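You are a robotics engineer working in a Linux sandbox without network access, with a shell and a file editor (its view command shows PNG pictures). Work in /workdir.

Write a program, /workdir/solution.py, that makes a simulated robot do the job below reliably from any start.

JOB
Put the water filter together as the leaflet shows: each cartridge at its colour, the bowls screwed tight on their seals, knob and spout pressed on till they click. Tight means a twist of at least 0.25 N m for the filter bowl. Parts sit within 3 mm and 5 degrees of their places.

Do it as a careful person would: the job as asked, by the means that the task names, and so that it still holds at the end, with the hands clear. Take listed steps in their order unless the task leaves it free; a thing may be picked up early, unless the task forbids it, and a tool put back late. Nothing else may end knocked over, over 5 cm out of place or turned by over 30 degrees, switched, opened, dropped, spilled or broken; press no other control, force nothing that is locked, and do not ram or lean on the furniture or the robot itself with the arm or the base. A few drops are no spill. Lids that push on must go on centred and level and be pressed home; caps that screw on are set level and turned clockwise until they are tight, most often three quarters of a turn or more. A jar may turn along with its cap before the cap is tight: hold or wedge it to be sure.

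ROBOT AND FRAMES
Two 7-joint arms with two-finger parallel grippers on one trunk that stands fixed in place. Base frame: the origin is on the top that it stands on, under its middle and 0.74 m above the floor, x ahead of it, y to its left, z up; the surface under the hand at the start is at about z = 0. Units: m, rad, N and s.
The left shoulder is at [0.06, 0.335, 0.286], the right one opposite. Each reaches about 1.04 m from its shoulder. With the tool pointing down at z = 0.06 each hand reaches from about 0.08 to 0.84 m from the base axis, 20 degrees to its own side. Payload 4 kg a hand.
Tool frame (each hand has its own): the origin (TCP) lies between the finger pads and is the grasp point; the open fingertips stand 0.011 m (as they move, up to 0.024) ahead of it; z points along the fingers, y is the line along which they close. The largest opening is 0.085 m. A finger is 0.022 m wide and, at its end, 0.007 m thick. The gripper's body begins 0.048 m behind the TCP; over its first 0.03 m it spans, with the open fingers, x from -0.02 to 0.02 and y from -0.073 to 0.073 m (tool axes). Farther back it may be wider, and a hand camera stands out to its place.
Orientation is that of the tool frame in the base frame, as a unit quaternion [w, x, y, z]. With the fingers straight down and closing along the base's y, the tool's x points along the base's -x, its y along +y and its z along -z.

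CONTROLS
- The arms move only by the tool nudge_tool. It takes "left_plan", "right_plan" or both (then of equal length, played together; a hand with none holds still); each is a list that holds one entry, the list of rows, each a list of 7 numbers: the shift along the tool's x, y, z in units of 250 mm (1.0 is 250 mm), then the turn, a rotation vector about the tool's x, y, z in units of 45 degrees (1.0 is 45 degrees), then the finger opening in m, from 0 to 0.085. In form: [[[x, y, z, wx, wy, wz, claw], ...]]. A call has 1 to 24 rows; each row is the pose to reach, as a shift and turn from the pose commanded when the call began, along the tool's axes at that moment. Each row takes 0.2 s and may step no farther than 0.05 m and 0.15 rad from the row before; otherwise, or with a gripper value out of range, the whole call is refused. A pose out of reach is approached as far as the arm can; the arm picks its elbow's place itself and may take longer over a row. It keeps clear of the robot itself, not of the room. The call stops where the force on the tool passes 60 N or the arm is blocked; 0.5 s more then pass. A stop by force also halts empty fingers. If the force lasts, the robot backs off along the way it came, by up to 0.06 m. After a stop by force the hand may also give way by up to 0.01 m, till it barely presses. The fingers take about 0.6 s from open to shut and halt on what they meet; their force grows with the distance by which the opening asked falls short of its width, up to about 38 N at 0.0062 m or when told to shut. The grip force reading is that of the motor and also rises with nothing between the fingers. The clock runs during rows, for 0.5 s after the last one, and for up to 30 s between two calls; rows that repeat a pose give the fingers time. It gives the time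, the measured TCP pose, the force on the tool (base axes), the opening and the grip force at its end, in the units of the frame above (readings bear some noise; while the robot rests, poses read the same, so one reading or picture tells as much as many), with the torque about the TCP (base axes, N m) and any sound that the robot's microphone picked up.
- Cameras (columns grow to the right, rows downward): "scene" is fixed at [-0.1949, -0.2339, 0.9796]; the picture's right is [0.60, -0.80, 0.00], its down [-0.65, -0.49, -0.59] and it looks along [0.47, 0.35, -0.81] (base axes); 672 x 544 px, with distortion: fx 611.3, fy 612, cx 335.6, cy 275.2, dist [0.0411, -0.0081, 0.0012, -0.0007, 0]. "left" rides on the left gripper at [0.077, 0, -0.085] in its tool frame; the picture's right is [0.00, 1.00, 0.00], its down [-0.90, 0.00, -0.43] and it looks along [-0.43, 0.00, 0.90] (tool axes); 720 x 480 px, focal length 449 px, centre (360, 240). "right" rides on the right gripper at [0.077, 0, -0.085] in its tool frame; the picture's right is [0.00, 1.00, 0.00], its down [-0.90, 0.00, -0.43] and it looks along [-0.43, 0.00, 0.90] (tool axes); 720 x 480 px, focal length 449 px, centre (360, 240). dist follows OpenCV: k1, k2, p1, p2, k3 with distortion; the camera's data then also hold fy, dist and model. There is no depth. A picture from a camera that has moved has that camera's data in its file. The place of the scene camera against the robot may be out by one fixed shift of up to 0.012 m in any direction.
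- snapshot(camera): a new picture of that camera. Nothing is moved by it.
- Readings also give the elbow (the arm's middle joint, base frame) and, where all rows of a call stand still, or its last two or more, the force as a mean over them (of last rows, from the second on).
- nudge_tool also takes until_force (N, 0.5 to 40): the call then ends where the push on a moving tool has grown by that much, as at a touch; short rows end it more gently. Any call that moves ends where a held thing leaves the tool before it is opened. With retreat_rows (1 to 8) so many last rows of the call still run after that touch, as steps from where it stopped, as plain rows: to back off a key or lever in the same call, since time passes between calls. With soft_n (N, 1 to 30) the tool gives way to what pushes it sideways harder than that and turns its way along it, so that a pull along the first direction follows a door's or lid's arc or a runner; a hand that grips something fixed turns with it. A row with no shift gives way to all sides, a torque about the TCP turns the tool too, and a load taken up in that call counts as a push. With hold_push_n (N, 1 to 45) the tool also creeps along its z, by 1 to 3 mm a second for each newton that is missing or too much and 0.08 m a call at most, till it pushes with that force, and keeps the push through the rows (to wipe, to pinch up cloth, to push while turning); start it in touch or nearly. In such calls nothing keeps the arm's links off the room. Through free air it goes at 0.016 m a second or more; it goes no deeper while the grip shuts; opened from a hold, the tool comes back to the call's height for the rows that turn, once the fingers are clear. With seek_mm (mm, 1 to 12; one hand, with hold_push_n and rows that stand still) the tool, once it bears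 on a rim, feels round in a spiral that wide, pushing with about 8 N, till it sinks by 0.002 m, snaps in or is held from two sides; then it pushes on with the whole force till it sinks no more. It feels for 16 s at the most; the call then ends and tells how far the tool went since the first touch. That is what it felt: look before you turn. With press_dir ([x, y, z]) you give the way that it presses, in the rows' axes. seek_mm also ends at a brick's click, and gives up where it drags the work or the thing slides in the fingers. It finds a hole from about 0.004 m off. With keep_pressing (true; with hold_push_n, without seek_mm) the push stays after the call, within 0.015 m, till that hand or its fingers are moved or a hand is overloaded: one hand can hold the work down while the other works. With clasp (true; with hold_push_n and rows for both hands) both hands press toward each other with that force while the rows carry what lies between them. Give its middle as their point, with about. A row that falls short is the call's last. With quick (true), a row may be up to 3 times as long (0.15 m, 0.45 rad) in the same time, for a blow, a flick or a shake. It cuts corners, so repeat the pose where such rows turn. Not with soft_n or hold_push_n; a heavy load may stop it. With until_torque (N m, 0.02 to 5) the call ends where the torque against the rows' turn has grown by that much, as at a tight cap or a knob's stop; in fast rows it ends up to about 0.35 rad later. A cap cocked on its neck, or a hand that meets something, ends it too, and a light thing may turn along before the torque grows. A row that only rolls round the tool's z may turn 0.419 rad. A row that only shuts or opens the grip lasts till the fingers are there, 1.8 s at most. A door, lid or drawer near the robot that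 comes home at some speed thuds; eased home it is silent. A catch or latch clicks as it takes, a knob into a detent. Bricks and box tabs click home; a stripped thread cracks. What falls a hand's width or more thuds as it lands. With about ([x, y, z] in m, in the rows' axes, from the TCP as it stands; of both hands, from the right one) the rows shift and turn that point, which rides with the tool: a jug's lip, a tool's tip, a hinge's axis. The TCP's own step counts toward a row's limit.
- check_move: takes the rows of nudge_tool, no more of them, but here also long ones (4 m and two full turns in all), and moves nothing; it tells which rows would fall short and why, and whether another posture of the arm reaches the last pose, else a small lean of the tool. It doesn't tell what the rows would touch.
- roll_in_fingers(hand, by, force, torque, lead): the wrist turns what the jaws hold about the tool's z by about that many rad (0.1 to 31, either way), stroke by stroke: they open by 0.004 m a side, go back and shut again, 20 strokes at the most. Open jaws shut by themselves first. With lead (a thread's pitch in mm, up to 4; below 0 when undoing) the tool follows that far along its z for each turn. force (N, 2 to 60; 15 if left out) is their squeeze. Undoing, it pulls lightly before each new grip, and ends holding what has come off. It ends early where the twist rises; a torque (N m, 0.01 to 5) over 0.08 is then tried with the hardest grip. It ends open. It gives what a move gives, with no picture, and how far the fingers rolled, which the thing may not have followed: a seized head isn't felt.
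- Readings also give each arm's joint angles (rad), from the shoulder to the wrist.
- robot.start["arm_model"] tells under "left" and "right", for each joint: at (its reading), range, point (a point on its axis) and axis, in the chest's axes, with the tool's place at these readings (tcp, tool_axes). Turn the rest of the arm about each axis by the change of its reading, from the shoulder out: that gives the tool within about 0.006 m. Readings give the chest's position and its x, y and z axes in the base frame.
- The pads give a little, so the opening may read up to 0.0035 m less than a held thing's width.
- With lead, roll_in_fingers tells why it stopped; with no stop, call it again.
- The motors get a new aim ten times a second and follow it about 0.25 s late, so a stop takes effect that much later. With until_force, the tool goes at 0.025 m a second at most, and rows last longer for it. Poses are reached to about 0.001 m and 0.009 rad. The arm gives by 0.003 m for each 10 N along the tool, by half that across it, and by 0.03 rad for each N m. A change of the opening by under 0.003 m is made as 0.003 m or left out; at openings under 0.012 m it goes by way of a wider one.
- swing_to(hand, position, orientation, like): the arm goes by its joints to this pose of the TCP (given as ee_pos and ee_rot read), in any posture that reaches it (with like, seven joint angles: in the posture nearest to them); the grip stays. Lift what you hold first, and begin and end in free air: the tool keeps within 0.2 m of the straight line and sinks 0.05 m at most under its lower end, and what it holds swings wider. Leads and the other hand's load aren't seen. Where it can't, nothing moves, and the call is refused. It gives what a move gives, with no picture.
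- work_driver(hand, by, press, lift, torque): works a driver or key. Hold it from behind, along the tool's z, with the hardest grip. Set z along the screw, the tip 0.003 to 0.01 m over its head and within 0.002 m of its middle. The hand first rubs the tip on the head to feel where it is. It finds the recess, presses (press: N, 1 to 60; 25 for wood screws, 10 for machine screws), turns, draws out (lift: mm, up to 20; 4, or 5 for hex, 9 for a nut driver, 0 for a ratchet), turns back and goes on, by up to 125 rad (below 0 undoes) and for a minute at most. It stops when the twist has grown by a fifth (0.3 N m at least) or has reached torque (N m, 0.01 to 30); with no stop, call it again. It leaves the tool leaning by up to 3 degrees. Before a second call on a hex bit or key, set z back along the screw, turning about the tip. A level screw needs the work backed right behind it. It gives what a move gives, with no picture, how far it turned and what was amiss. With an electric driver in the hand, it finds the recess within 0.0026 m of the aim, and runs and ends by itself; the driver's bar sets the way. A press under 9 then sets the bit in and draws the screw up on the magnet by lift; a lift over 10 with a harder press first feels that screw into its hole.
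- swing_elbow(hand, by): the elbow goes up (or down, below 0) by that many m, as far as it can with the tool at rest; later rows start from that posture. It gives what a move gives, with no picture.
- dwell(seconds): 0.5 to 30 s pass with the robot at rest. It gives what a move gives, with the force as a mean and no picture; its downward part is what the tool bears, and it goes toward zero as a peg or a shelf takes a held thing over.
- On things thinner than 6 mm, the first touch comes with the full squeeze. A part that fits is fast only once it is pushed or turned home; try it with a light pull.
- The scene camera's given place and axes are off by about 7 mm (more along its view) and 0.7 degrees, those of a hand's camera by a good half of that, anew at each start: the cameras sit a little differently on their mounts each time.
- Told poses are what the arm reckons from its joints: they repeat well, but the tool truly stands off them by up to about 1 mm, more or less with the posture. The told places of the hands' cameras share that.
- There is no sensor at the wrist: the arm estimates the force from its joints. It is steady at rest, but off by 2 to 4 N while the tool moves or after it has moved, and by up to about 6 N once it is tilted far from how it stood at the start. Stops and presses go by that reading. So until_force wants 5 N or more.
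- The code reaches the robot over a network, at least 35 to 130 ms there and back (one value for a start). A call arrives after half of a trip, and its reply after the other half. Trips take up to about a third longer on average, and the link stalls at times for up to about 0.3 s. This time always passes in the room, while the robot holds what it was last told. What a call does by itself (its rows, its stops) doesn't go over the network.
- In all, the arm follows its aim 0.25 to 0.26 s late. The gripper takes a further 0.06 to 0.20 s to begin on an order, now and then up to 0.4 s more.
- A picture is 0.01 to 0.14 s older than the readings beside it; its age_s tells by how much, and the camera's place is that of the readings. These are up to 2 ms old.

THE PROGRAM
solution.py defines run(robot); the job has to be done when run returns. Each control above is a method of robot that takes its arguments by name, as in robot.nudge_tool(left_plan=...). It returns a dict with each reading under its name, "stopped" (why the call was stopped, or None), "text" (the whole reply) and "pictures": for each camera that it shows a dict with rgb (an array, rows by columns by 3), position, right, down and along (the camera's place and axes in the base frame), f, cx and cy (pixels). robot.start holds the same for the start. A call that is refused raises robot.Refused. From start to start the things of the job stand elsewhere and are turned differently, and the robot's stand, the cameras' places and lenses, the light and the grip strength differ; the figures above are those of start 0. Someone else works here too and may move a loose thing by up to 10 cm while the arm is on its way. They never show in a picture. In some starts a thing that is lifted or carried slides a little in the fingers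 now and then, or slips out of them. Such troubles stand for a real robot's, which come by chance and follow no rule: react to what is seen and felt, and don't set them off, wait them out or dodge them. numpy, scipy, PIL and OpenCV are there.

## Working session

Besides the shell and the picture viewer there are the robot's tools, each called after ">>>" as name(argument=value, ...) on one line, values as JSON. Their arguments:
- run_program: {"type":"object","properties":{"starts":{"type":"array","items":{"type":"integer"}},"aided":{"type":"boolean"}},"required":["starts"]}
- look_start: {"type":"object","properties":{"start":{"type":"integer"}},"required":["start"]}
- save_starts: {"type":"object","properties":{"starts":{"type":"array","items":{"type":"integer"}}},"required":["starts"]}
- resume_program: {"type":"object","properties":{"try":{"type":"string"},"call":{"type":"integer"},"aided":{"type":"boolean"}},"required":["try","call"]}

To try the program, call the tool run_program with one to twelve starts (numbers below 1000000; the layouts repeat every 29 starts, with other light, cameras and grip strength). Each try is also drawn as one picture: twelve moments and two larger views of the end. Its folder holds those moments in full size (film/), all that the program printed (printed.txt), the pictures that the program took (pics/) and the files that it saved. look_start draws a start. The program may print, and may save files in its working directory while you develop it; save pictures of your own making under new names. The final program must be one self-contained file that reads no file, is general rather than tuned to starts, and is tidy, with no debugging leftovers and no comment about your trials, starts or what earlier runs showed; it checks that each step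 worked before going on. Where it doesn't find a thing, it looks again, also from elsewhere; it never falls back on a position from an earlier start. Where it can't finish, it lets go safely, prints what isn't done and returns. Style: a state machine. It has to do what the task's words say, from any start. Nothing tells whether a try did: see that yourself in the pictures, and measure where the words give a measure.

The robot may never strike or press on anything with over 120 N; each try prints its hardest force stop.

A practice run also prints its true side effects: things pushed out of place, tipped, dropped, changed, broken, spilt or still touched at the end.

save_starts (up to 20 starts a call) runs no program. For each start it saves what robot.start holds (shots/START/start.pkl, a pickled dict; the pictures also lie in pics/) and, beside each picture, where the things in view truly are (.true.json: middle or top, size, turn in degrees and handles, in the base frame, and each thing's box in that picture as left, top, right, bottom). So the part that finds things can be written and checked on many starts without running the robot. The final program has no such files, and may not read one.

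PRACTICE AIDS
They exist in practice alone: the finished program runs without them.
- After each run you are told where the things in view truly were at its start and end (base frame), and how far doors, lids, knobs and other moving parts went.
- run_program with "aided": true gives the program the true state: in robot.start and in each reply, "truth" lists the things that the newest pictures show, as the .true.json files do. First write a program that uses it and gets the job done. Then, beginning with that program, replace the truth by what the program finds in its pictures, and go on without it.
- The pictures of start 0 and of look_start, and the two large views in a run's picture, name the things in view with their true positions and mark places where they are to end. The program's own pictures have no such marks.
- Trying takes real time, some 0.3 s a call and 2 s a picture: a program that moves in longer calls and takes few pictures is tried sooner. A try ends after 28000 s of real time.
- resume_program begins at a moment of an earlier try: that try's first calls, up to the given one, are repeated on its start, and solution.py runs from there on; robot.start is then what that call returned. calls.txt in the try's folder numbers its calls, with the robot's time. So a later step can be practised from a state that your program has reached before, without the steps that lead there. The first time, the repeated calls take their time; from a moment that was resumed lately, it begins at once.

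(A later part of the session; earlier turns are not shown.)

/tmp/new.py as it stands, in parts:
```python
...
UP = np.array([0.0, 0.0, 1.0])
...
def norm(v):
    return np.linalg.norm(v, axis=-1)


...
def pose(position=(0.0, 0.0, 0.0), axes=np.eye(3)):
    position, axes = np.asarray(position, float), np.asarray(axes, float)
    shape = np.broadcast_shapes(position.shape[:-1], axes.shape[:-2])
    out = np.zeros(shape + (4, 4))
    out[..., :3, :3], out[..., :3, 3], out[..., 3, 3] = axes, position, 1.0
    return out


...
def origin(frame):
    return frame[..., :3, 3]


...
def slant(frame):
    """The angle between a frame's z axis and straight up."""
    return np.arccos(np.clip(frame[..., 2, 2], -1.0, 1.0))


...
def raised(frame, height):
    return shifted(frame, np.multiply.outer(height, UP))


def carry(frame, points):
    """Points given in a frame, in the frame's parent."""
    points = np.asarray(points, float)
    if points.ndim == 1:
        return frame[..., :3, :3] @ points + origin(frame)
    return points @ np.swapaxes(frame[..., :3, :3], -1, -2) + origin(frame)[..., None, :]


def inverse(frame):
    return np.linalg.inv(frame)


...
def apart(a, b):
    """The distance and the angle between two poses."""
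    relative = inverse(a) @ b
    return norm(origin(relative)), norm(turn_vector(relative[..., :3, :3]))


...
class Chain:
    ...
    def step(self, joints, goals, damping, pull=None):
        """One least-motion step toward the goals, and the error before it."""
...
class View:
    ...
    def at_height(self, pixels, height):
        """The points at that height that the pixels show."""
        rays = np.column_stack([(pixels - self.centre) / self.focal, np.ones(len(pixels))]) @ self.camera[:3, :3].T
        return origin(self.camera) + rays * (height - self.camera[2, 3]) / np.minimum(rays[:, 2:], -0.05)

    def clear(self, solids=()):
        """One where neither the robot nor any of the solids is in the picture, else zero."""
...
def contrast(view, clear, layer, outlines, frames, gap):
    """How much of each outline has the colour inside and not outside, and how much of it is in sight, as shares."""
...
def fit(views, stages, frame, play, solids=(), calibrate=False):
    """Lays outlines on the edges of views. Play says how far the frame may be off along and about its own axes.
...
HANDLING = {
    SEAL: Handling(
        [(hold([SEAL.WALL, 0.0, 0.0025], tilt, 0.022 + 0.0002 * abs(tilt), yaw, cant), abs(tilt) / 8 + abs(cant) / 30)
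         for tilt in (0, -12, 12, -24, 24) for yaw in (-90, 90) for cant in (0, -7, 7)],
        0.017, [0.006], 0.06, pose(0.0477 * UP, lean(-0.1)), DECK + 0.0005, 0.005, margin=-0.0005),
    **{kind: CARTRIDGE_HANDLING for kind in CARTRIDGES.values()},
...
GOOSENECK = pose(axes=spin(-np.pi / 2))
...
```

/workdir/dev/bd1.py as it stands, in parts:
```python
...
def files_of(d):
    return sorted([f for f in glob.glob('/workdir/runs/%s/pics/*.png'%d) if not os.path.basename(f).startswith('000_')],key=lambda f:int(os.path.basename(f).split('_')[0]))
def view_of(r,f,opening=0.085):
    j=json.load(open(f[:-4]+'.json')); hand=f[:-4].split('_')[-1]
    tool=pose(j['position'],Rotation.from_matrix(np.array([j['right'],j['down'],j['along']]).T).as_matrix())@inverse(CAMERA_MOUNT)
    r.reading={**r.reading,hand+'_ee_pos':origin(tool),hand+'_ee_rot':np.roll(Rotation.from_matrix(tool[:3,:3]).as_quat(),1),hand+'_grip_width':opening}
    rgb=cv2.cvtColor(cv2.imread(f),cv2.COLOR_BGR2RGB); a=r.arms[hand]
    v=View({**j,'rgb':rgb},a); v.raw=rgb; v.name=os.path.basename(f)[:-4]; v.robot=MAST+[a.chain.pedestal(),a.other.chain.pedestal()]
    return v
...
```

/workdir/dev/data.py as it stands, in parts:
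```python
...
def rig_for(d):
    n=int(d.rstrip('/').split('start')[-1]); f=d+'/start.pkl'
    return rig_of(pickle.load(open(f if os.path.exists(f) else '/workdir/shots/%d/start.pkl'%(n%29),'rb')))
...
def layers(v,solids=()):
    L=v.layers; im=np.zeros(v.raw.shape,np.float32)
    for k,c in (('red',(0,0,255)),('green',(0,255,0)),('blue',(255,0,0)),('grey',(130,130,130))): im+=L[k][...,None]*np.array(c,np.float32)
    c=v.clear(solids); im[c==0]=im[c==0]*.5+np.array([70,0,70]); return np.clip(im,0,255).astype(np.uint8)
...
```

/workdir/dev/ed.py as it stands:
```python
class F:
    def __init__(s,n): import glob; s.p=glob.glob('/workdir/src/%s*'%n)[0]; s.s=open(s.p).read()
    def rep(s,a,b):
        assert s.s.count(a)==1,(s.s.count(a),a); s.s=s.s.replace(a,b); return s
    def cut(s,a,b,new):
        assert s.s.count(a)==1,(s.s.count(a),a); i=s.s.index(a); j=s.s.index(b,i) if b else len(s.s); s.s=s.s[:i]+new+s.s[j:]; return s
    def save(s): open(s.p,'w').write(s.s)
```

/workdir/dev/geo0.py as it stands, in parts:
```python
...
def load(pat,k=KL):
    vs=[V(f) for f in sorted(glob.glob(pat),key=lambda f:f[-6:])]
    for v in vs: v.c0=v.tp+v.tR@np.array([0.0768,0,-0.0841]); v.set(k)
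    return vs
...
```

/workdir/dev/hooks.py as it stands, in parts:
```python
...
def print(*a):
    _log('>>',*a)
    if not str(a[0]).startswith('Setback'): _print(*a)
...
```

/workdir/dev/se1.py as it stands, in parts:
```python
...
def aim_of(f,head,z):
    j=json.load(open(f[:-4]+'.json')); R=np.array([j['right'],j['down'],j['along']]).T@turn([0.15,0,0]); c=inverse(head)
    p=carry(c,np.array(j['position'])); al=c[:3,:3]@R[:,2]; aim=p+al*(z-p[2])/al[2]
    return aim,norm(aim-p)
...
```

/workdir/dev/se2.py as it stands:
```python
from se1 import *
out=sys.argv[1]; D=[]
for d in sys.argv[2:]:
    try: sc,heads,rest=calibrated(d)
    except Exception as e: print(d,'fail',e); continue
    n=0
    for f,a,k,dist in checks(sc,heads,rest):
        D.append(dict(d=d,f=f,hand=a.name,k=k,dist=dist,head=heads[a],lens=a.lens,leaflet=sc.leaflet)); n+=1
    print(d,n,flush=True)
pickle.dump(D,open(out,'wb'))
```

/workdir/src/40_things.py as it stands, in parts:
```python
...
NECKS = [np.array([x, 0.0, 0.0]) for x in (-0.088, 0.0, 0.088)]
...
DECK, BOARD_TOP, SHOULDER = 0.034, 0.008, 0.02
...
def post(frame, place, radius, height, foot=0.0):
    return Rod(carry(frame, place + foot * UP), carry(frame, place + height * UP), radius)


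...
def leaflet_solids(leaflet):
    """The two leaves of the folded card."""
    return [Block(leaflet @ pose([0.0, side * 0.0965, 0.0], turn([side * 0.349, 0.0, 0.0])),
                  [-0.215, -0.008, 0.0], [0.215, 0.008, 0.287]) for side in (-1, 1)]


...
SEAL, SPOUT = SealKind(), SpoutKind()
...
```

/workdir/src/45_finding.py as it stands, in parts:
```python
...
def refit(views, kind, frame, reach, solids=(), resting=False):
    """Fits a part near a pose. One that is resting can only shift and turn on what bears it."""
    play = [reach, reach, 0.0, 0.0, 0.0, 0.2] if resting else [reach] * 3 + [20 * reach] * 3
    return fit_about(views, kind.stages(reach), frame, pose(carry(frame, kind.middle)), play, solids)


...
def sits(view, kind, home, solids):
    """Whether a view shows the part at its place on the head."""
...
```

```bash
cd /workdir/dev && A=$(ls ../runs | grep -E '^(093)_' ); (python se2.py /tmp/se_c.pkl $A > /tmp/se_c.log 2>&1 &) ; cat > se3.py <<'EOF'
from se1 import *
D=[]
for mf in sorted(glob.glob('/workdir/runs/*/meta.pkl')):
    d=mf.split('/')[-2]
    if int(d[:3])<36: continue
    try: M=pickle.load(open(mf,'rb'))
    except Exception as e: continue
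    F=files_of(d)
    if len(F)<len(M): continue
    for i,x in enumerate(M):
        if x.get('state')=='check' and (x.get('step') or '').startswith('seal') and 'heads' in x:
            head=x['heads'][x['hand']]; aim,dist=aim_of(F[i],head,0.037); k=int(np.argmin([norm((aim-n)[:2]) for n in NECKS]))
            tr=[t for t in x['truth'] if 'seal' in t['name'] and norm((np.array(t['centre'])-carry(head,NECKS[k]))[:2])<0.03]
            D.append(dict(d=d,f=F[i],hand=x['hand'],k=k,dist=dist,head=head,lens=x['lens'],leaflet=x['leaflet'],aided=bool(x['truth']),truth=[(t['centre'][2],t['tilt']) for t in tr]))
pickle.dump(D,open('/tmp/se_d.pkl','wb')); print(len(D),sum(x['aided'] for x in D))
for x in D:
    if x['aided'] and (len(x['truth'])!=1 or x['truth'][0][0]>0.038): print(x['d'],os.path.basename(x['f']),x['truth'])
EOF
python se3.py; sleep 100; cat /tmp/se_c.log | tr '\n' ';'
```

```text
422 391
040_start239 223_left.png []
040_start239 226_left.png []
086_start567 267_left.png [(0.047, 22)]
086_start567 270_left.png [(0.047, 22)]
087_start572 145_left.png [(0.048, 22)]
087_start572 148_left.png [(0.048, 22)]
087_start574 231_left.png [(0.047, 22)]
087_start574 234_left.png [(0.047, 22)]
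087_start575 249_right.png [(0.047, 22)]
087_start575 253_right.png [(0.047, 22)]
087_start576 306_left.png [(0.047, 22)]
087_start576 309_left.png [(0.047, 22)]
093_start596 3;093_start598 4;093_start599 5;093_start600 5;093_start601 6;093_start602 0;093_start603 5;093_start604 8;093_start605 4;093_start606 8;093_start607 4;093_start608 3;
```

```bash
cd /workdir/dev && cat > se4.py <<'EOF'
from se1 import *
D=sum([pickle.load(open('/tmp/se_%s.pkl'%c,'rb')) for c in 'abcd'],[])
part=int(sys.argv[1]); R=[]; rigs={}
def feats(v,head,k):
    home=head@pose(NECKS[k]+HANDLING[SEAL].home*UP); o={}
    neck=[post(head,NECKS[k],0.0222,0.05,DECK)]
    def f(r): return (float(apart(r[0],home)[0]),float(slant(r[0])),float(r[1]),float(carry(inverse(home),origin(r[0]))[2]))
    o['ask']=f(refit([v],SEAL,raised(home,0.01),0.007,())); o['home']=f(refit([v],SEAL,home,0.003,()))
    o['mask']=f(refit([v],SEAL,home,0.003,neck))
    flat=refit([v],SEAL,home,0.003,neck,resting=True); o['flat']=f(flat)
    c=contrast(v,v.clear(neck),'red',SEAL.outline,flat[0][None],SEAL.gap); o['like']=(float(c[0][0]),float(c[1][0]))
    # red that a seated seal does not explain
    ys,xs=np.nonzero(v.layers['red']*v.clear()>0.5); px=np.column_stack([xs,ys]).astype(float)
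    def rad(z,c): return norm((v.at_height(px,z)-c)[:,:2])
    c0=origin(home); c1=origin(flat[0]); z0=head[2,3]
    near=rad(z0+0.042,c0)<0.045
    inring=np.min([rad(z0+z,c1) for z in (0.0345,0.037,0.0395)],axis=0)<0.0293+0.0012
    hidden=np.min([rad(z0+z,c0) for z in (0.042,0.046,0.05)],axis=0)<0.0222-0.0012
    o['stray']=(float((near&~inring).sum()/max(near.sum(),1)),float((near&hidden).sum()/max(near.sum(),1)),int(near.sum()))
    return o
for x in D[part::2]:
    r=rigs.get(x['d']) or rigs.setdefault(x['d'],rig_for('/workdir/runs/'+x['d']))
    r.arms[x['hand']].lens=x['lens']; v=view_of(r,x['f'])
    R.append({**x,**feats(v,x['head'],x['k'])})
pickle.dump(R,open('/tmp/se_f%d.pkl'%part,'wb')); print(len(R))
EOF
(OMP_NUM_THREADS=1 python se4.py 0 > /tmp/f0.log 2>&1 &) ; time OMP_NUM_THREADS=1 timeout 575 python se4.py 1; sleep 3; cat /tmp/f0.log
```

```text
332
332
real	0m36.565s
user	0m33.903s
sys	0m0.668s
```

```bash
cd /workdir/dev && cat > se5.py <<'EOF'
import pickle,os,numpy as np
R=sum([pickle.load(open('/tmp/se_f%d.pkl'%i,'rb')) for i in (0,1)],[]); R.sort(key=lambda x:(x['d'],int(os.path.basename(x['f']).split('_')[0])))
def old(x): return not(x['ask'][2]>0.5 and x['ask'][0]>0.008) and x['home'][2]>0.5 and x['home'][0]<0.0045 and x['home'][1]<0.1
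def line(x):
    g=lambda k:'%4.1f %.2f %.2f'%(1000*x[k][0],x[k][1],x[k][2])
    return '%s %-10s %s old %d ask %s home %s mask %s flat %s like %.2f/%.2f stray %.3f %.3f %d'%(x['d'].replace('_start','_'),os.path.basename(x['f'])[:-4],'T' if x.get('aided') and len(x['truth'])==1 and x['truth'][0][0]<0.038 else 'F' if x.get('aided') else '?',old(x),g('ask'),g('home'),g('mask'),g('flat'),*x['like'],*x['stray'])
if __name__=='__main__':
    G=[x for x in R if x.get('aided') and len(x['truth'])==1 and x['truth'][0][0]<0.038]
    print(len(G),'old passes',sum(map(old,G)))
    for k,i in (('flat',0),('flat',2),('mask',0),('mask',1),('mask',2),('stray',0),('stray',1)): print(k,i,np.percentile([x[k][i] for x in G],[0,1,5,50,95,99,100]).round(4))
    print('like',np.percentile([x['like'][0]/x['like'][1] for x in G],[0,1,5,50,95,99,100]).round(3))
    for x in R:
        n=int(os.path.basename(x['f']).split('_')[0])
        if x['d']=='097_start627' and n>300: continue
        if (not old(x) and not any(x is g for g in G)) or x['stray'][0]>0.02 or x['stray'][1]>0.02: print(line(x))
EOF
python se5.py
```

```text
379 old passes 291
flat 0 [0.     0.0001 0.0003 0.0008 0.0014 0.0019 0.0024]
flat 2 [0.806  0.8566 0.8947 1.     1.     1.     1.    ]
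mask 0 [0.0004 0.0006 0.0009 0.0016 0.0025 0.0029 0.0035]
mask 1 [0.001  0.0022 0.0062 0.0215 0.0892 0.1528 0.1919]
mask 2 [0.8361 0.8722 0.9164 1.     1.     1.     1.    ]
stray 0 [0. 0. 0. 0. 0. 0. 0.]
stray 1 [0.     0.     0.     0.     0.     0.     0.0074]
like [0.716 0.727 0.747 0.904 1.    1.    1.   ]
040_239 223_left   F old 0 ask 10.0 0.00 0.00 home  0.0 0.00 0.00 mask  0.0 0.00 0.00 flat  0.0 0.00 0.00 like 0.00/0.55 stray 0.000 0.000 0
040_239 226_left   F old 0 ask 10.0 0.00 0.00 home  0.0 0.00 0.00 mask  0.0 0.00 0.00 flat  0.0 0.00 0.00 like 0.00/0.45 stray 0.000 0.000 0
071_526 169_left   ? old 0 ask  2.2 0.10 0.89 home  1.8 0.11 0.86 mask  2.4 0.01 1.00 flat  1.4 0.00 1.00 like 0.55/0.55 stray 0.000 0.000 2922
071_526 174_left   ? old 0 ask  9.4 0.30 0.67 home  1.9 0.05 0.75 mask  2.0 0.03 0.90 flat  1.3 0.00 0.98 like 0.41/0.56 stray 0.000 0.000 2521
071_526 287_right  ? old 0 ask  4.6 0.08 0.89 home  1.1 0.12 0.91 mask  0.7 0.07 1.00 flat  0.4 0.00 1.00 like 0.55/0.55 stray 0.000 0.000 3157
079_554 147_left   ? old 0 ask 10.4 0.27 0.65 home  2.0 0.02 0.91 mask  1.4 0.02 1.00 flat  0.7 0.00 0.98 like 0.41/0.55 stray 0.000 0.000 2827
079_554 219_left   ? old 0 ask  0.6 0.04 0.75 home  0.6 0.13 0.86 mask  1.6 0.02 1.00 flat  0.4 0.00 1.00 like 0.55/0.55 stray 0.000 0.000 3253
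079_554 296_left   ? old 0 ask  0.8 0.16 0.72 home  0.9 0.10 0.84 mask  1.8 0.04 0.96 flat  0.7 0.00 0.95 like 0.55/0.55 stray 0.000 0.000 3317
079_555 303_right  ? old 0 ask  2.9 0.06 0.84 home  1.0 0.12 0.89 mask  2.3 0.17 1.00 flat  0.7 0.00 0.93 like 0.55/0.55 stray 0.000 0.000 3096
086_567 267_left   F old 0 ask 13.7 0.36 0.96 home 14.2 0.24 0.68 mask 11.9 0.16 0.85 flat  8.8 0.00 0.34 like 0.53/0.62 stray 0.038 0.301 4321
086_567 270_left   F old 0 ask 12.0 0.40 0.66 home 11.3 0.34 0.72 mask  0.0 0.00 0.00 flat  0.0 0.00 0.00 like 0.06/0.55 stray 0.458 0.297 4279
087_572 145_left   F old 0 ask 14.8 0.40 0.73 home  0.0 0.00 0.00 mask  0.0 0.00 0.00 flat  0.0 0.00 0.00 like 0.03/0.55 stray 0.471 0.366 4372
087_572 148_left   F old 0 ask 15.3 0.35 0.97 home 14.0 0.21 0.78 mask 15.7 0.07 0.79 flat  4.7 0.00 0.36 like 0.23/0.60 stray 0.354 0.238 5184
087_574 231_left   F old 0 ask 14.1 0.39 0.58 home  0.0 0.00 0.00 mask  0.0 0.00 0.00 flat  0.0 0.00 0.00 like 0.02/0.55 stray 0.456 0.372 4065
087_574 234_left   F old 0 ask 12.7 0.39 0.62 home  9.5 0.06 0.51 mask  0.0 0.00 0.00 flat  0.0 0.00 0.00 like 0.05/0.55 stray 0.474 0.319 4485
087_575 249_right  F old 0 ask 13.5 0.37 0.99 home 13.3 0.36 0.99 mask 12.4 0.27 0.97 flat  8.0 0.00 0.54 like 0.47/0.63 stray 0.068 0.299 4927
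087_575 253_right  F old 0 ask 13.0 0.40 0.75 home  4.0 0.04 0.62 mask  0.0 0.00 0.00 flat  0.0 0.00 0.00 like 0.04/0.55 stray 0.431 0.359 4480
087_576 306_left   F old 0 ask 12.0 0.36 0.84 home 11.9 0.35 0.85 mask 10.8 0.21 0.79 flat  6.2 0.00 0.47 like 0.55/0.66 stray 0.013 0.301 4634
087_576 309_left   F old 0 ask 11.6 0.38 0.54 home  0.0 0.00 0.00 mask  0.0 0.00 0.00 flat  0.0 0.00 0.00 like 0.03/0.44 stray 0.333 0.453 3534
091_588 151_left   ? old 0 ask  9.4 0.27 0.68 home  1.4 0.04 0.88 mask  1.7 0.03 0.95 flat  0.8 0.00 0.92 like 0.43/0.55 stray 0.000 0.000 2560
091_590 167_left   ? old 0 ask  3.1 0.11 0.86 home  1.5 0.11 0.88 mask  2.8 0.10 1.00 flat  1.0 0.00 1.00 like 0.55/0.55 stray 0.000 0.000 2753
091_590 170_left   ? old 0 ask 10.5 0.20 0.54 home  2.5 0.03 0.85 mask  2.5 0.04 1.00 flat  0.7 0.00 1.00 like 0.37/0.46 stray 0.000 0.000 2208
091_590 183_left   ? old 0 ask  9.1 0.27 0.66 home  2.6 0.01 0.77 mask  2.5 0.02 0.91 flat  1.3 0.00 0.92 like 0.41/0.55 stray 0.000 0.000 2345
091_590 257_left   ? old 0 ask  9.0 0.21 0.65 home  2.4 0.02 0.81 mask  2.6 0.02 0.93 flat  0.8 0.00 0.98 like 0.43/0.55 stray 0.000 0.000 2410
091_590 360_left   ? old 0 ask  1.8 0.08 0.81 home  0.9 0.14 0.84 mask  2.3 0.10 1.00 flat  0.7 0.00 1.00 like 0.55/0.55 stray 0.000 0.000 2705
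091_595 220_left   ? old 0 ask  4.3 0.10 0.82 home  0.6 0.11 0.82 mask  1.8 0.03 1.00 flat  0.5 0.00 1.00 like 0.55/0.55 stray 0.000 0.000 3055
093_598 264_left   ? old 0 ask 11.5 0.26 0.67 home  1.9 0.02 0.90 mask  1.5 0.01 0.96 flat  1.4 0.00 0.98 like 0.43/0.57 stray 0.000 0.000 2813
093_599 164_left   ? old 0 ask  1.5 0.08 0.75 home  0.3 0.12 0.89 mask  1.4 0.00 1.00 flat  0.3 0.00 1.00 like 0.55/0.55 stray 0.000 0.000 3252
093_599 241_left   ? old 0 ask  0.9 0.05 0.84 home  0.8 0.13 0.90 mask  1.7 0.03 1.00 flat  0.8 0.00 1.00 like 0.55/0.55 stray 0.000 0.000 3238
093_600 202_left   ? old 0 ask  9.1 0.32 0.67 home  1.2 0.02 0.78 mask  1.0 0.02 0.93 flat  0.7 0.00 0.90 like 0.42/0.55 stray 0.000 0.000 2788
093_600 258_left   ? old 0 ask  1.6 0.17 0.80 home  1.3 0.12 0.85 mask  2.0 0.04 1.00 flat  1.3 0.00 0.95 like 0.55/0.55 stray 0.000 0.000 3199
093_601 146_left   ? old 0 ask  8.7 0.31 0.71 home  1.6 0.02 0.83 mask  1.2 0.03 0.97 flat  1.0 0.00 0.95 like 0.42/0.55 stray 0.000 0.000 2608
093_601 218_left   ? old 0 ask  8.1 0.27 0.71 home  1.0 0.01 0.84 mask  0.8 0.03 1.00 flat  0.2 0.00 1.00 like 0.43/0.55 stray 0.000 0.000 2591
093_601 289_left   ? old 0 ask  0.7 0.24 0.77 home  0.5 0.10 0.88 mask  0.7 0.05 0.93 flat  0.5 0.00 0.98 like 0.55/0.55 stray 0.000 0.000 3036
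093_603 152_left   ? old 0 ask  8.3 0.30 0.69 home  0.7 0.03 0.82 mask  0.8 0.02 1.00 flat  0.3 0.00 1.00 like 0.44/0.55 stray 0.000 0.000 2779
093_603 227_left   ? old 0 ask  8.5 0.25 0.69 home  1.4 0.03 0.83 mask  1.5 0.03 1.00 flat  1.2 0.00 1.00 like 0.45/0.55 stray 0.000 0.000 2771
093_604 226_right  ? old 0 ask  0.9 0.07 0.83 home  0.8 0.12 0.85 mask  1.9 0.04 1.00 flat  0.7 0.00 1.00 like 0.55/0.55 stray 0.000 0.000 2864
093_604 229_right  ? old 0 ask  8.8 0.32 0.72 home  1.1 0.04 0.86 mask  1.3 0.03 0.97 flat  1.0 0.00 0.98 like 0.40/0.55 stray 0.000 0.000 2411
093_604 235_right  ? old 0 ask  2.1 0.01 0.77 home  0.8 0.11 0.89 mask  2.4 0.03 0.91 flat  0.7 0.00 0.93 like 0.55/0.55 stray 0.000 0.000 2179
093_604 242_right  ? old 0 ask  8.3 0.31 0.68 home  1.7 0.03 0.78 mask  1.9 0.02 0.92 flat  0.8 0.00 0.95 like 0.41/0.55 stray 0.000 0.000 2482
093_605 331_left   ? old 0 ask  1.6 0.07 0.82 home  1.6 0.10 0.88 mask  2.4 0.08 0.98 flat  1.3 0.00 0.97 like 0.55/0.55 stray 0.000 0.000 3046
093_606 223_left   ? old 0 ask  1.4 0.19 0.79 home  1.2 0.12 0.85 mask  1.6 0.02 0.96 flat  1.2 0.00 0.96 like 0.55/0.55 stray 0.000 0.000 3233
093_606 226_left   ? old 0 ask  9.2 0.28 0.67 home  1.4 0.02 0.80 mask  1.4 0.02 0.95 flat  1.4 0.00 0.93 like 0.44/0.55 stray 0.000 0.000 2819
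093_606 238_left   ? old 0 ask  9.1 0.34 0.71 home  1.6 0.02 0.77 mask  1.6 0.03 0.98 flat  1.4 0.00 0.91 like 0.42/0.55 stray 0.000 0.000 2810
093_607 148_left   ? old 0 ask  8.0 0.30 0.69 home  0.8 0.02 0.88 mask  0.8 0.02 0.98 flat  0.5 0.00 0.98 like 0.43/0.55 stray 0.000 0.000 3054
094_611 218_left   ? old 0 ask  8.9 0.17 0.56 home  0.8 0.05 0.82 mask  1.1 0.03 1.00 flat  0.5 0.00 1.00 like 0.40/0.55 stray 0.000 0.000 2570
094_611 288_left   ? old 0 ask  9.4 0.26 0.65 home  1.0 0.05 0.82 mask  1.4 0.02 1.00 flat  0.1 0.00 0.98 like 0.40/0.55 stray 0.000 0.000 2582
094_612 152_left   ? old 0 ask  8.9 0.30 0.70 home  1.0 0.01 0.86 mask  0.8 0.02 1.00 flat  0.5 0.00 0.98 like 0.43/0.55 stray 0.000 0.000 2794
094_614 144_left   ? old 0 ask  0.8 0.11 0.84 home  0.7 0.11 0.84 mask  1.4 0.01 1.00 flat  0.6 0.00 1.00 like 0.55/0.55 stray 0.000 0.000 2984
094_614 221_left   ? old 0 ask  2.7 0.19 0.73 home  0.8 0.12 0.88 mask  1.2 0.00 1.00 flat  0.8 0.00 1.00 like 0.55/0.55 stray 0.000 0.000 2972
094_614 292_left   ? old 0 ask  2.3 0.07 0.79 home  0.9 0.13 0.88 mask  2.1 0.02 1.00 flat  0.7 0.00 1.00 like 0.55/0.55 stray 0.000 0.000 3008
094_616 314_left   ? old 0 ask  0.4 0.09 0.74 home  0.3 0.12 0.86 mask  1.3 0.02 0.98 flat  0.3 0.00 0.98 like 0.55/0.55 stray 0.000 0.000 3360
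094_618 248_left   ? old 0 ask 10.0 0.00 0.00 home  0.0 0.00 0.00 mask  0.0 0.00 0.00 flat  0.0 0.00 0.00 like 0.00/0.55 stray 0.000 0.000 0
094_618 251_left   ? old 0 ask 10.0 0.00 0.00 home  0.0 0.00 0.00 mask  0.0 0.00 0.00 flat  0.0 0.00 0.00 like 0.00/0.55 stray 0.000 0.000 0
094_618 364_left   ? old 0 ask  2.8 0.06 0.80 home  0.9 0.11 0.86 mask  1.6 0.01 1.00 flat  0.8 0.00 1.00 like 0.55/0.55 stray 0.000 0.000 3265
094_620 158_left   ? old 0 ask  8.3 0.29 0.70 home  1.0 0.02 0.82 mask  0.8 0.03 0.98 flat  0.4 0.00 0.98 like 0.43/0.55 stray 0.000 0.000 2883
096_601 152_left   ? old 0 ask  8.3 0.26 0.70 home  1.1 0.02 0.91 mask  1.0 0.03 1.00 flat  0.5 0.00 1.00 like 0.43/0.55 stray 0.000 0.000 2619
097_622 311_left   ? old 0 ask  8.1 0.18 0.65 home  1.5 0.02 0.86 mask  1.6 0.03 0.98 flat  0.8 0.00 0.96 like 0.42/0.55 stray 0.000 0.000 2534
097_623 221_left   ? old 0 ask  8.0 0.28 0.70 home  0.8 0.02 0.88 mask  0.8 0.02 0.98 flat  0.6 0.00 1.00 like 0.44/0.55 stray 0.000 0.000 3163
097_624 141_left   ? old 0 ask  9.0 0.33 0.66 home  1.3 0.01 0.89 mask  0.9 0.03 0.98 flat  0.7 0.00 0.93 like 0.42/0.55 stray 0.000 0.000 2767
097_624 144_left   ? old 0 ask  9.7 0.34 0.69 home  0.9 0.02 0.73 mask  0.9 0.02 0.93 flat  0.9 0.00 0.89 like 0.42/0.55 stray 0.000 0.000 2807
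097_624 231_left   ? old 0 ask  0.6 0.18 0.77 home  0.8 0.13 0.89 mask  1.3 0.05 0.96 flat  0.6 0.00 0.91 like 0.55/0.55 stray 0.000 0.000 3193
097_624 319_left   ? old 0 ask  1.2 0.03 0.78 home  0.8 0.13 0.89 mask  1.3 0.04 1.00 flat  0.6 0.00 1.00 like 0.55/0.55 stray 0.000 0.000 3233
097_626 159_left   ? old 0 ask  0.6 0.13 0.74 home  1.0 0.12 0.85 mask  0.9 0.03 1.00 flat  0.5 0.00 1.00 like 0.55/0.55 stray 0.000 0.000 3253
097_627 143_left   ? old 0 ask  1.0 0.20 0.89 home  1.1 0.17 0.86 mask  1.2 0.01 1.00 flat  0.8 0.00 1.00 like 0.55/0.55 stray 0.000 0.000 3208
097_627 147_left   ? old 0 ask  9.2 0.18 0.57 home  1.9 0.04 0.86 mask  1.7 0.03 1.00 flat  1.0 0.00 1.00 like 0.38/0.47 stray 0.000 0.000 2515
097_627 159_left   ? old 0 ask  8.1 0.18 0.69 home  1.3 0.02 0.83 mask  1.4 0.02 1.00 flat  0.8 0.00 0.96 like 0.46/0.55 stray 0.000 0.000 2859
097_627 162_left   ? old 0 ask  9.8 0.20 0.55 home  1.7 0.04 0.88 mask  1.5 0.03 1.00 flat  1.0 0.00 1.00 like 0.38/0.46 stray 0.000 0.000 2474
097_627 175_left   ? old 0 ask  8.3 0.19 0.69 home  1.4 0.01 0.86 mask  1.4 0.01 0.98 flat  0.7 0.00 0.98 like 0.46/0.55 stray 0.000 0.000 2831
097_627 178_left   ? old 0 ask  9.3 0.22 0.58 home  1.8 0.03 0.83 mask  1.6 0.03 1.00 flat  1.0 0.00 1.00 like 0.38/0.46 stray 0.000 0.000 2485
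097_627 254_left   ? old 0 ask  6.8 0.23 1.00 home  6.5 0.22 1.00 mask  7.5 0.16 0.98 flat  1.1 0.00 0.04 like 0.55/0.55 stray 0.010 0.000 4201
097_628 164_left   ? old 0 ask  0.8 0.10 0.74 home  0.5 0.13 0.85 mask  0.8 0.01 1.00 flat  0.2 0.00 1.00 like 0.55/0.55 stray 0.000 0.000 3201
097_628 167_left   ? old 0 ask  8.3 0.32 0.68 home  1.2 0.02 0.79 mask  1.3 0.03 0.92 flat  1.2 0.00 0.92 like 0.43/0.55 stray 0.000 0.000 2732
097_628 173_left   ? old 0 ask  0.5 0.17 0.82 home  0.5 0.13 0.89 mask  1.2 0.01 1.00 flat  0.4 0.00 1.00 like 0.55/0.55 stray 0.000 0.000 2488
097_628 297_right  ? old 0 ask  1.0 0.12 0.85 home  0.9 0.12 0.85 mask  2.1 0.07 1.00 flat  0.8 0.00 1.00 like 0.55/0.55 stray 0.000 0.000 3410
097_628 301_right  ? old 0 ask  9.8 0.14 0.57 home  1.9 0.03 0.83 mask  1.8 0.04 1.00 flat  0.4 0.00 1.00 like 0.37/0.47 stray 0.000 0.000 2713
097_628 310_right  ? old 0 ask 10.2 0.13 0.60 home  2.0 0.04 0.83 mask  2.0 0.04 1.00 flat  0.3 0.00 1.00 like 0.37/0.47 stray 0.000 0.000 1988
097_631 150_left   ? old 0 ask  0.9 0.18 0.77 home  0.9 0.11 0.91 mask  1.4 0.09 1.00 flat  0.7 0.00 0.97 like 0.55/0.55 stray 0.000 0.000 3306
```

```bash
cd /workdir/dev && python - <<'EOF'
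from ed import F
F('45').rep('''    """Whether a view shows the part at its place on the head."""
    if kind is SEAL:
        askew, share = refit([view], kind, raised(home, 0.01), 0.007, solids)
        if share > 0.5 and apart(askew, home)[0] > 0.008:
            return False
        frame, share = refit([view], kind, home, 0.003, solids)
    else:
        stages = [(kind.details, None, reach) for reach in (0.003, 0.002, 0.001)]
        frame, share = fit([view], stages, home, [0.002, 0.002, 0.0003, 0.02, 0.02, 0.1 * (kind is SPOUT)], solids)
    distance, angle = apart(frame, home)
''','''    """Whether a view shows the part at its place on the head. A seal's far side is hidden by its neck."""
    if kind is SEAL:
        neck = post(home, np.zeros(3), 0.0222, 0.0155)
        frame, share = refit([view], kind, home, 0.003, solids + [neck], resting=True)
        return share > 0.68 and apart(frame, home)[0] < 0.0038
    stages = [(kind.details, None, reach) for reach in (0.003, 0.002, 0.001)]
    frame, share = fit([view], stages, home, [0.002, 0.002, 0.0003, 0.02, 0.02, 0.1 * (kind is SPOUT)], solids)
    distance, angle = apart(frame, home)
''').save()
F('60').rep('''        """Takes up the first step that is not done, with the nearest loose part of its kind."""
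''','''        """Takes up the first step that is not done, with the part that is at its place, or else a near one."""
''').rep('''        place = carry(self.scene.head, step.place)
        step.part = min((part for part in self.scene.parts if part.kind is step.kind and not part.seated),
                        key=lambda part: norm(part.middle - place) + 0.3 * part.troubles - 0.7 * (part is step.part))
        return self.examine
''','''
        def cost(part):
            way = norm((part.middle - carry(self.scene.head, step.place))[:2])
            return -1.0 if way < 0.03 else way + 0.3 * part.troubles - 0.7 * (part is step.part)

        step.part = min((part for part in self.scene.parts if part.kind is step.kind and not part.seated), key=cost)
        return self.examine
''').save()
EOF
cat fake.py | head -20; cat > se6.py <<'EOF'
from se1 import *
R=sum([pickle.load(open('/tmp/se_f%d.pkl'%i,'rb')) for i in (0,1)],[]); R.sort(key=lambda x:(x['d'],int(os.path.basename(x['f']).split('_')[0]))); rigs={}; n=0
for x in R:
    r=rigs.get(x['d']) or rigs.setdefault(x['d'],rig_for('/workdir/runs/'+x['d']))
    r.arms[x['hand']].lens=x['lens']; v=view_of(r,x['f'])
    ok=sits(v,SEAL,x['head']@pose(NECKS[x['k']]+HANDLING[SEAL].home*UP)@GOOSENECK,leaflet_solids(x['leaflet'])); n+=ok
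    if not ok or (x['d']=='097_start627' and int(v.name[:3])>250) or x.get('aided') and (len(x['truth'])!=1 or x['truth'][0][0]>0.038): print(x['d'][:3]+x['d'][-4:],v.name,int(ok),x.get('truth',''),end=' | ')
print(n,len(R))
EOF
python se6.py
```

```text
import pickle,sys,glob,time
def lib(parts=None):
    ns={'__name__':'lib'}
    import types
    m=types.ModuleType('lib'); sys.modules['lib']=m
    for f in sorted(glob.glob('/workdir/src/[0-9]*.py')):
        exec(compile(open(f).read(),f,'exec'),m.__dict__)
    return m
class Fake:
    class Refused(Exception): pass
    def __init__(s,i): s.start=pickle.load(open(f'/workdir/shots/{i}/start.pkl','rb'))
040t239 223_left 0 [] | 040t239 226_left 0 [] | 086t567 267_left 0 [(0.047, 22)] | 086t567 270_left 0 [(0.047, 22)] | 087t572 145_left 0 [(0.048, 22)] | 087t572 148_left 0 [(0.048, 22)] | 087t574 231_left 0 [(0.047, 22)] | 087t574 234_left 0 [(0.047, 22)] | 087t575 249_right 0 [(0.047, 22)] | 087t575 253_right 0 [(0.047, 22)] | 087t576 306_left 0 [(0.047, 22)] | 087t576 309_left 0 [(0.047, 22)] | 094t618 248_left 0  | 094t618 251_left 0  | 097t627 254_left 0  | 097t627 258_left 1  | 097t627 329_left 1  | 097t627 332_left 0  | 097t627 336_left 1  | 097t627 342_left 0  | 097t627 345_left 1  | 097t627 351_left 1  | 097t627 354_left 1  | 097t627 361_left 1  | 097t627 364_left 1  | 097t627 370_left 0  | 097t627 373_left 1  | 097t627 379_left 0  | 097t627 383_left 0  | 097t627 389_left 0  | 097t627 392_left 1  | 097t627 398_left 0  | 097t627 401_left 1  | 097t627 408_left 1  | 097t627 411_left 1  | 097t627 422_right 0  | 097t627 435_left 1  | 097t627 438_left 1  | 097t627 445_left 1  | 097t627 448_left 1  | 097t627 454_left 0  | 097t627 457_left 1  | 097t627 463_left 1  | 097t627 466_left 1  | 097t627 472_left 1  | 097t627 475_left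 1  | 097t627 484_right 0  | 097t627 497_left 1  | 097t627 500_left 1  | 097t627 511_right 0  | 097t627 514_right 1  | 638 664
```

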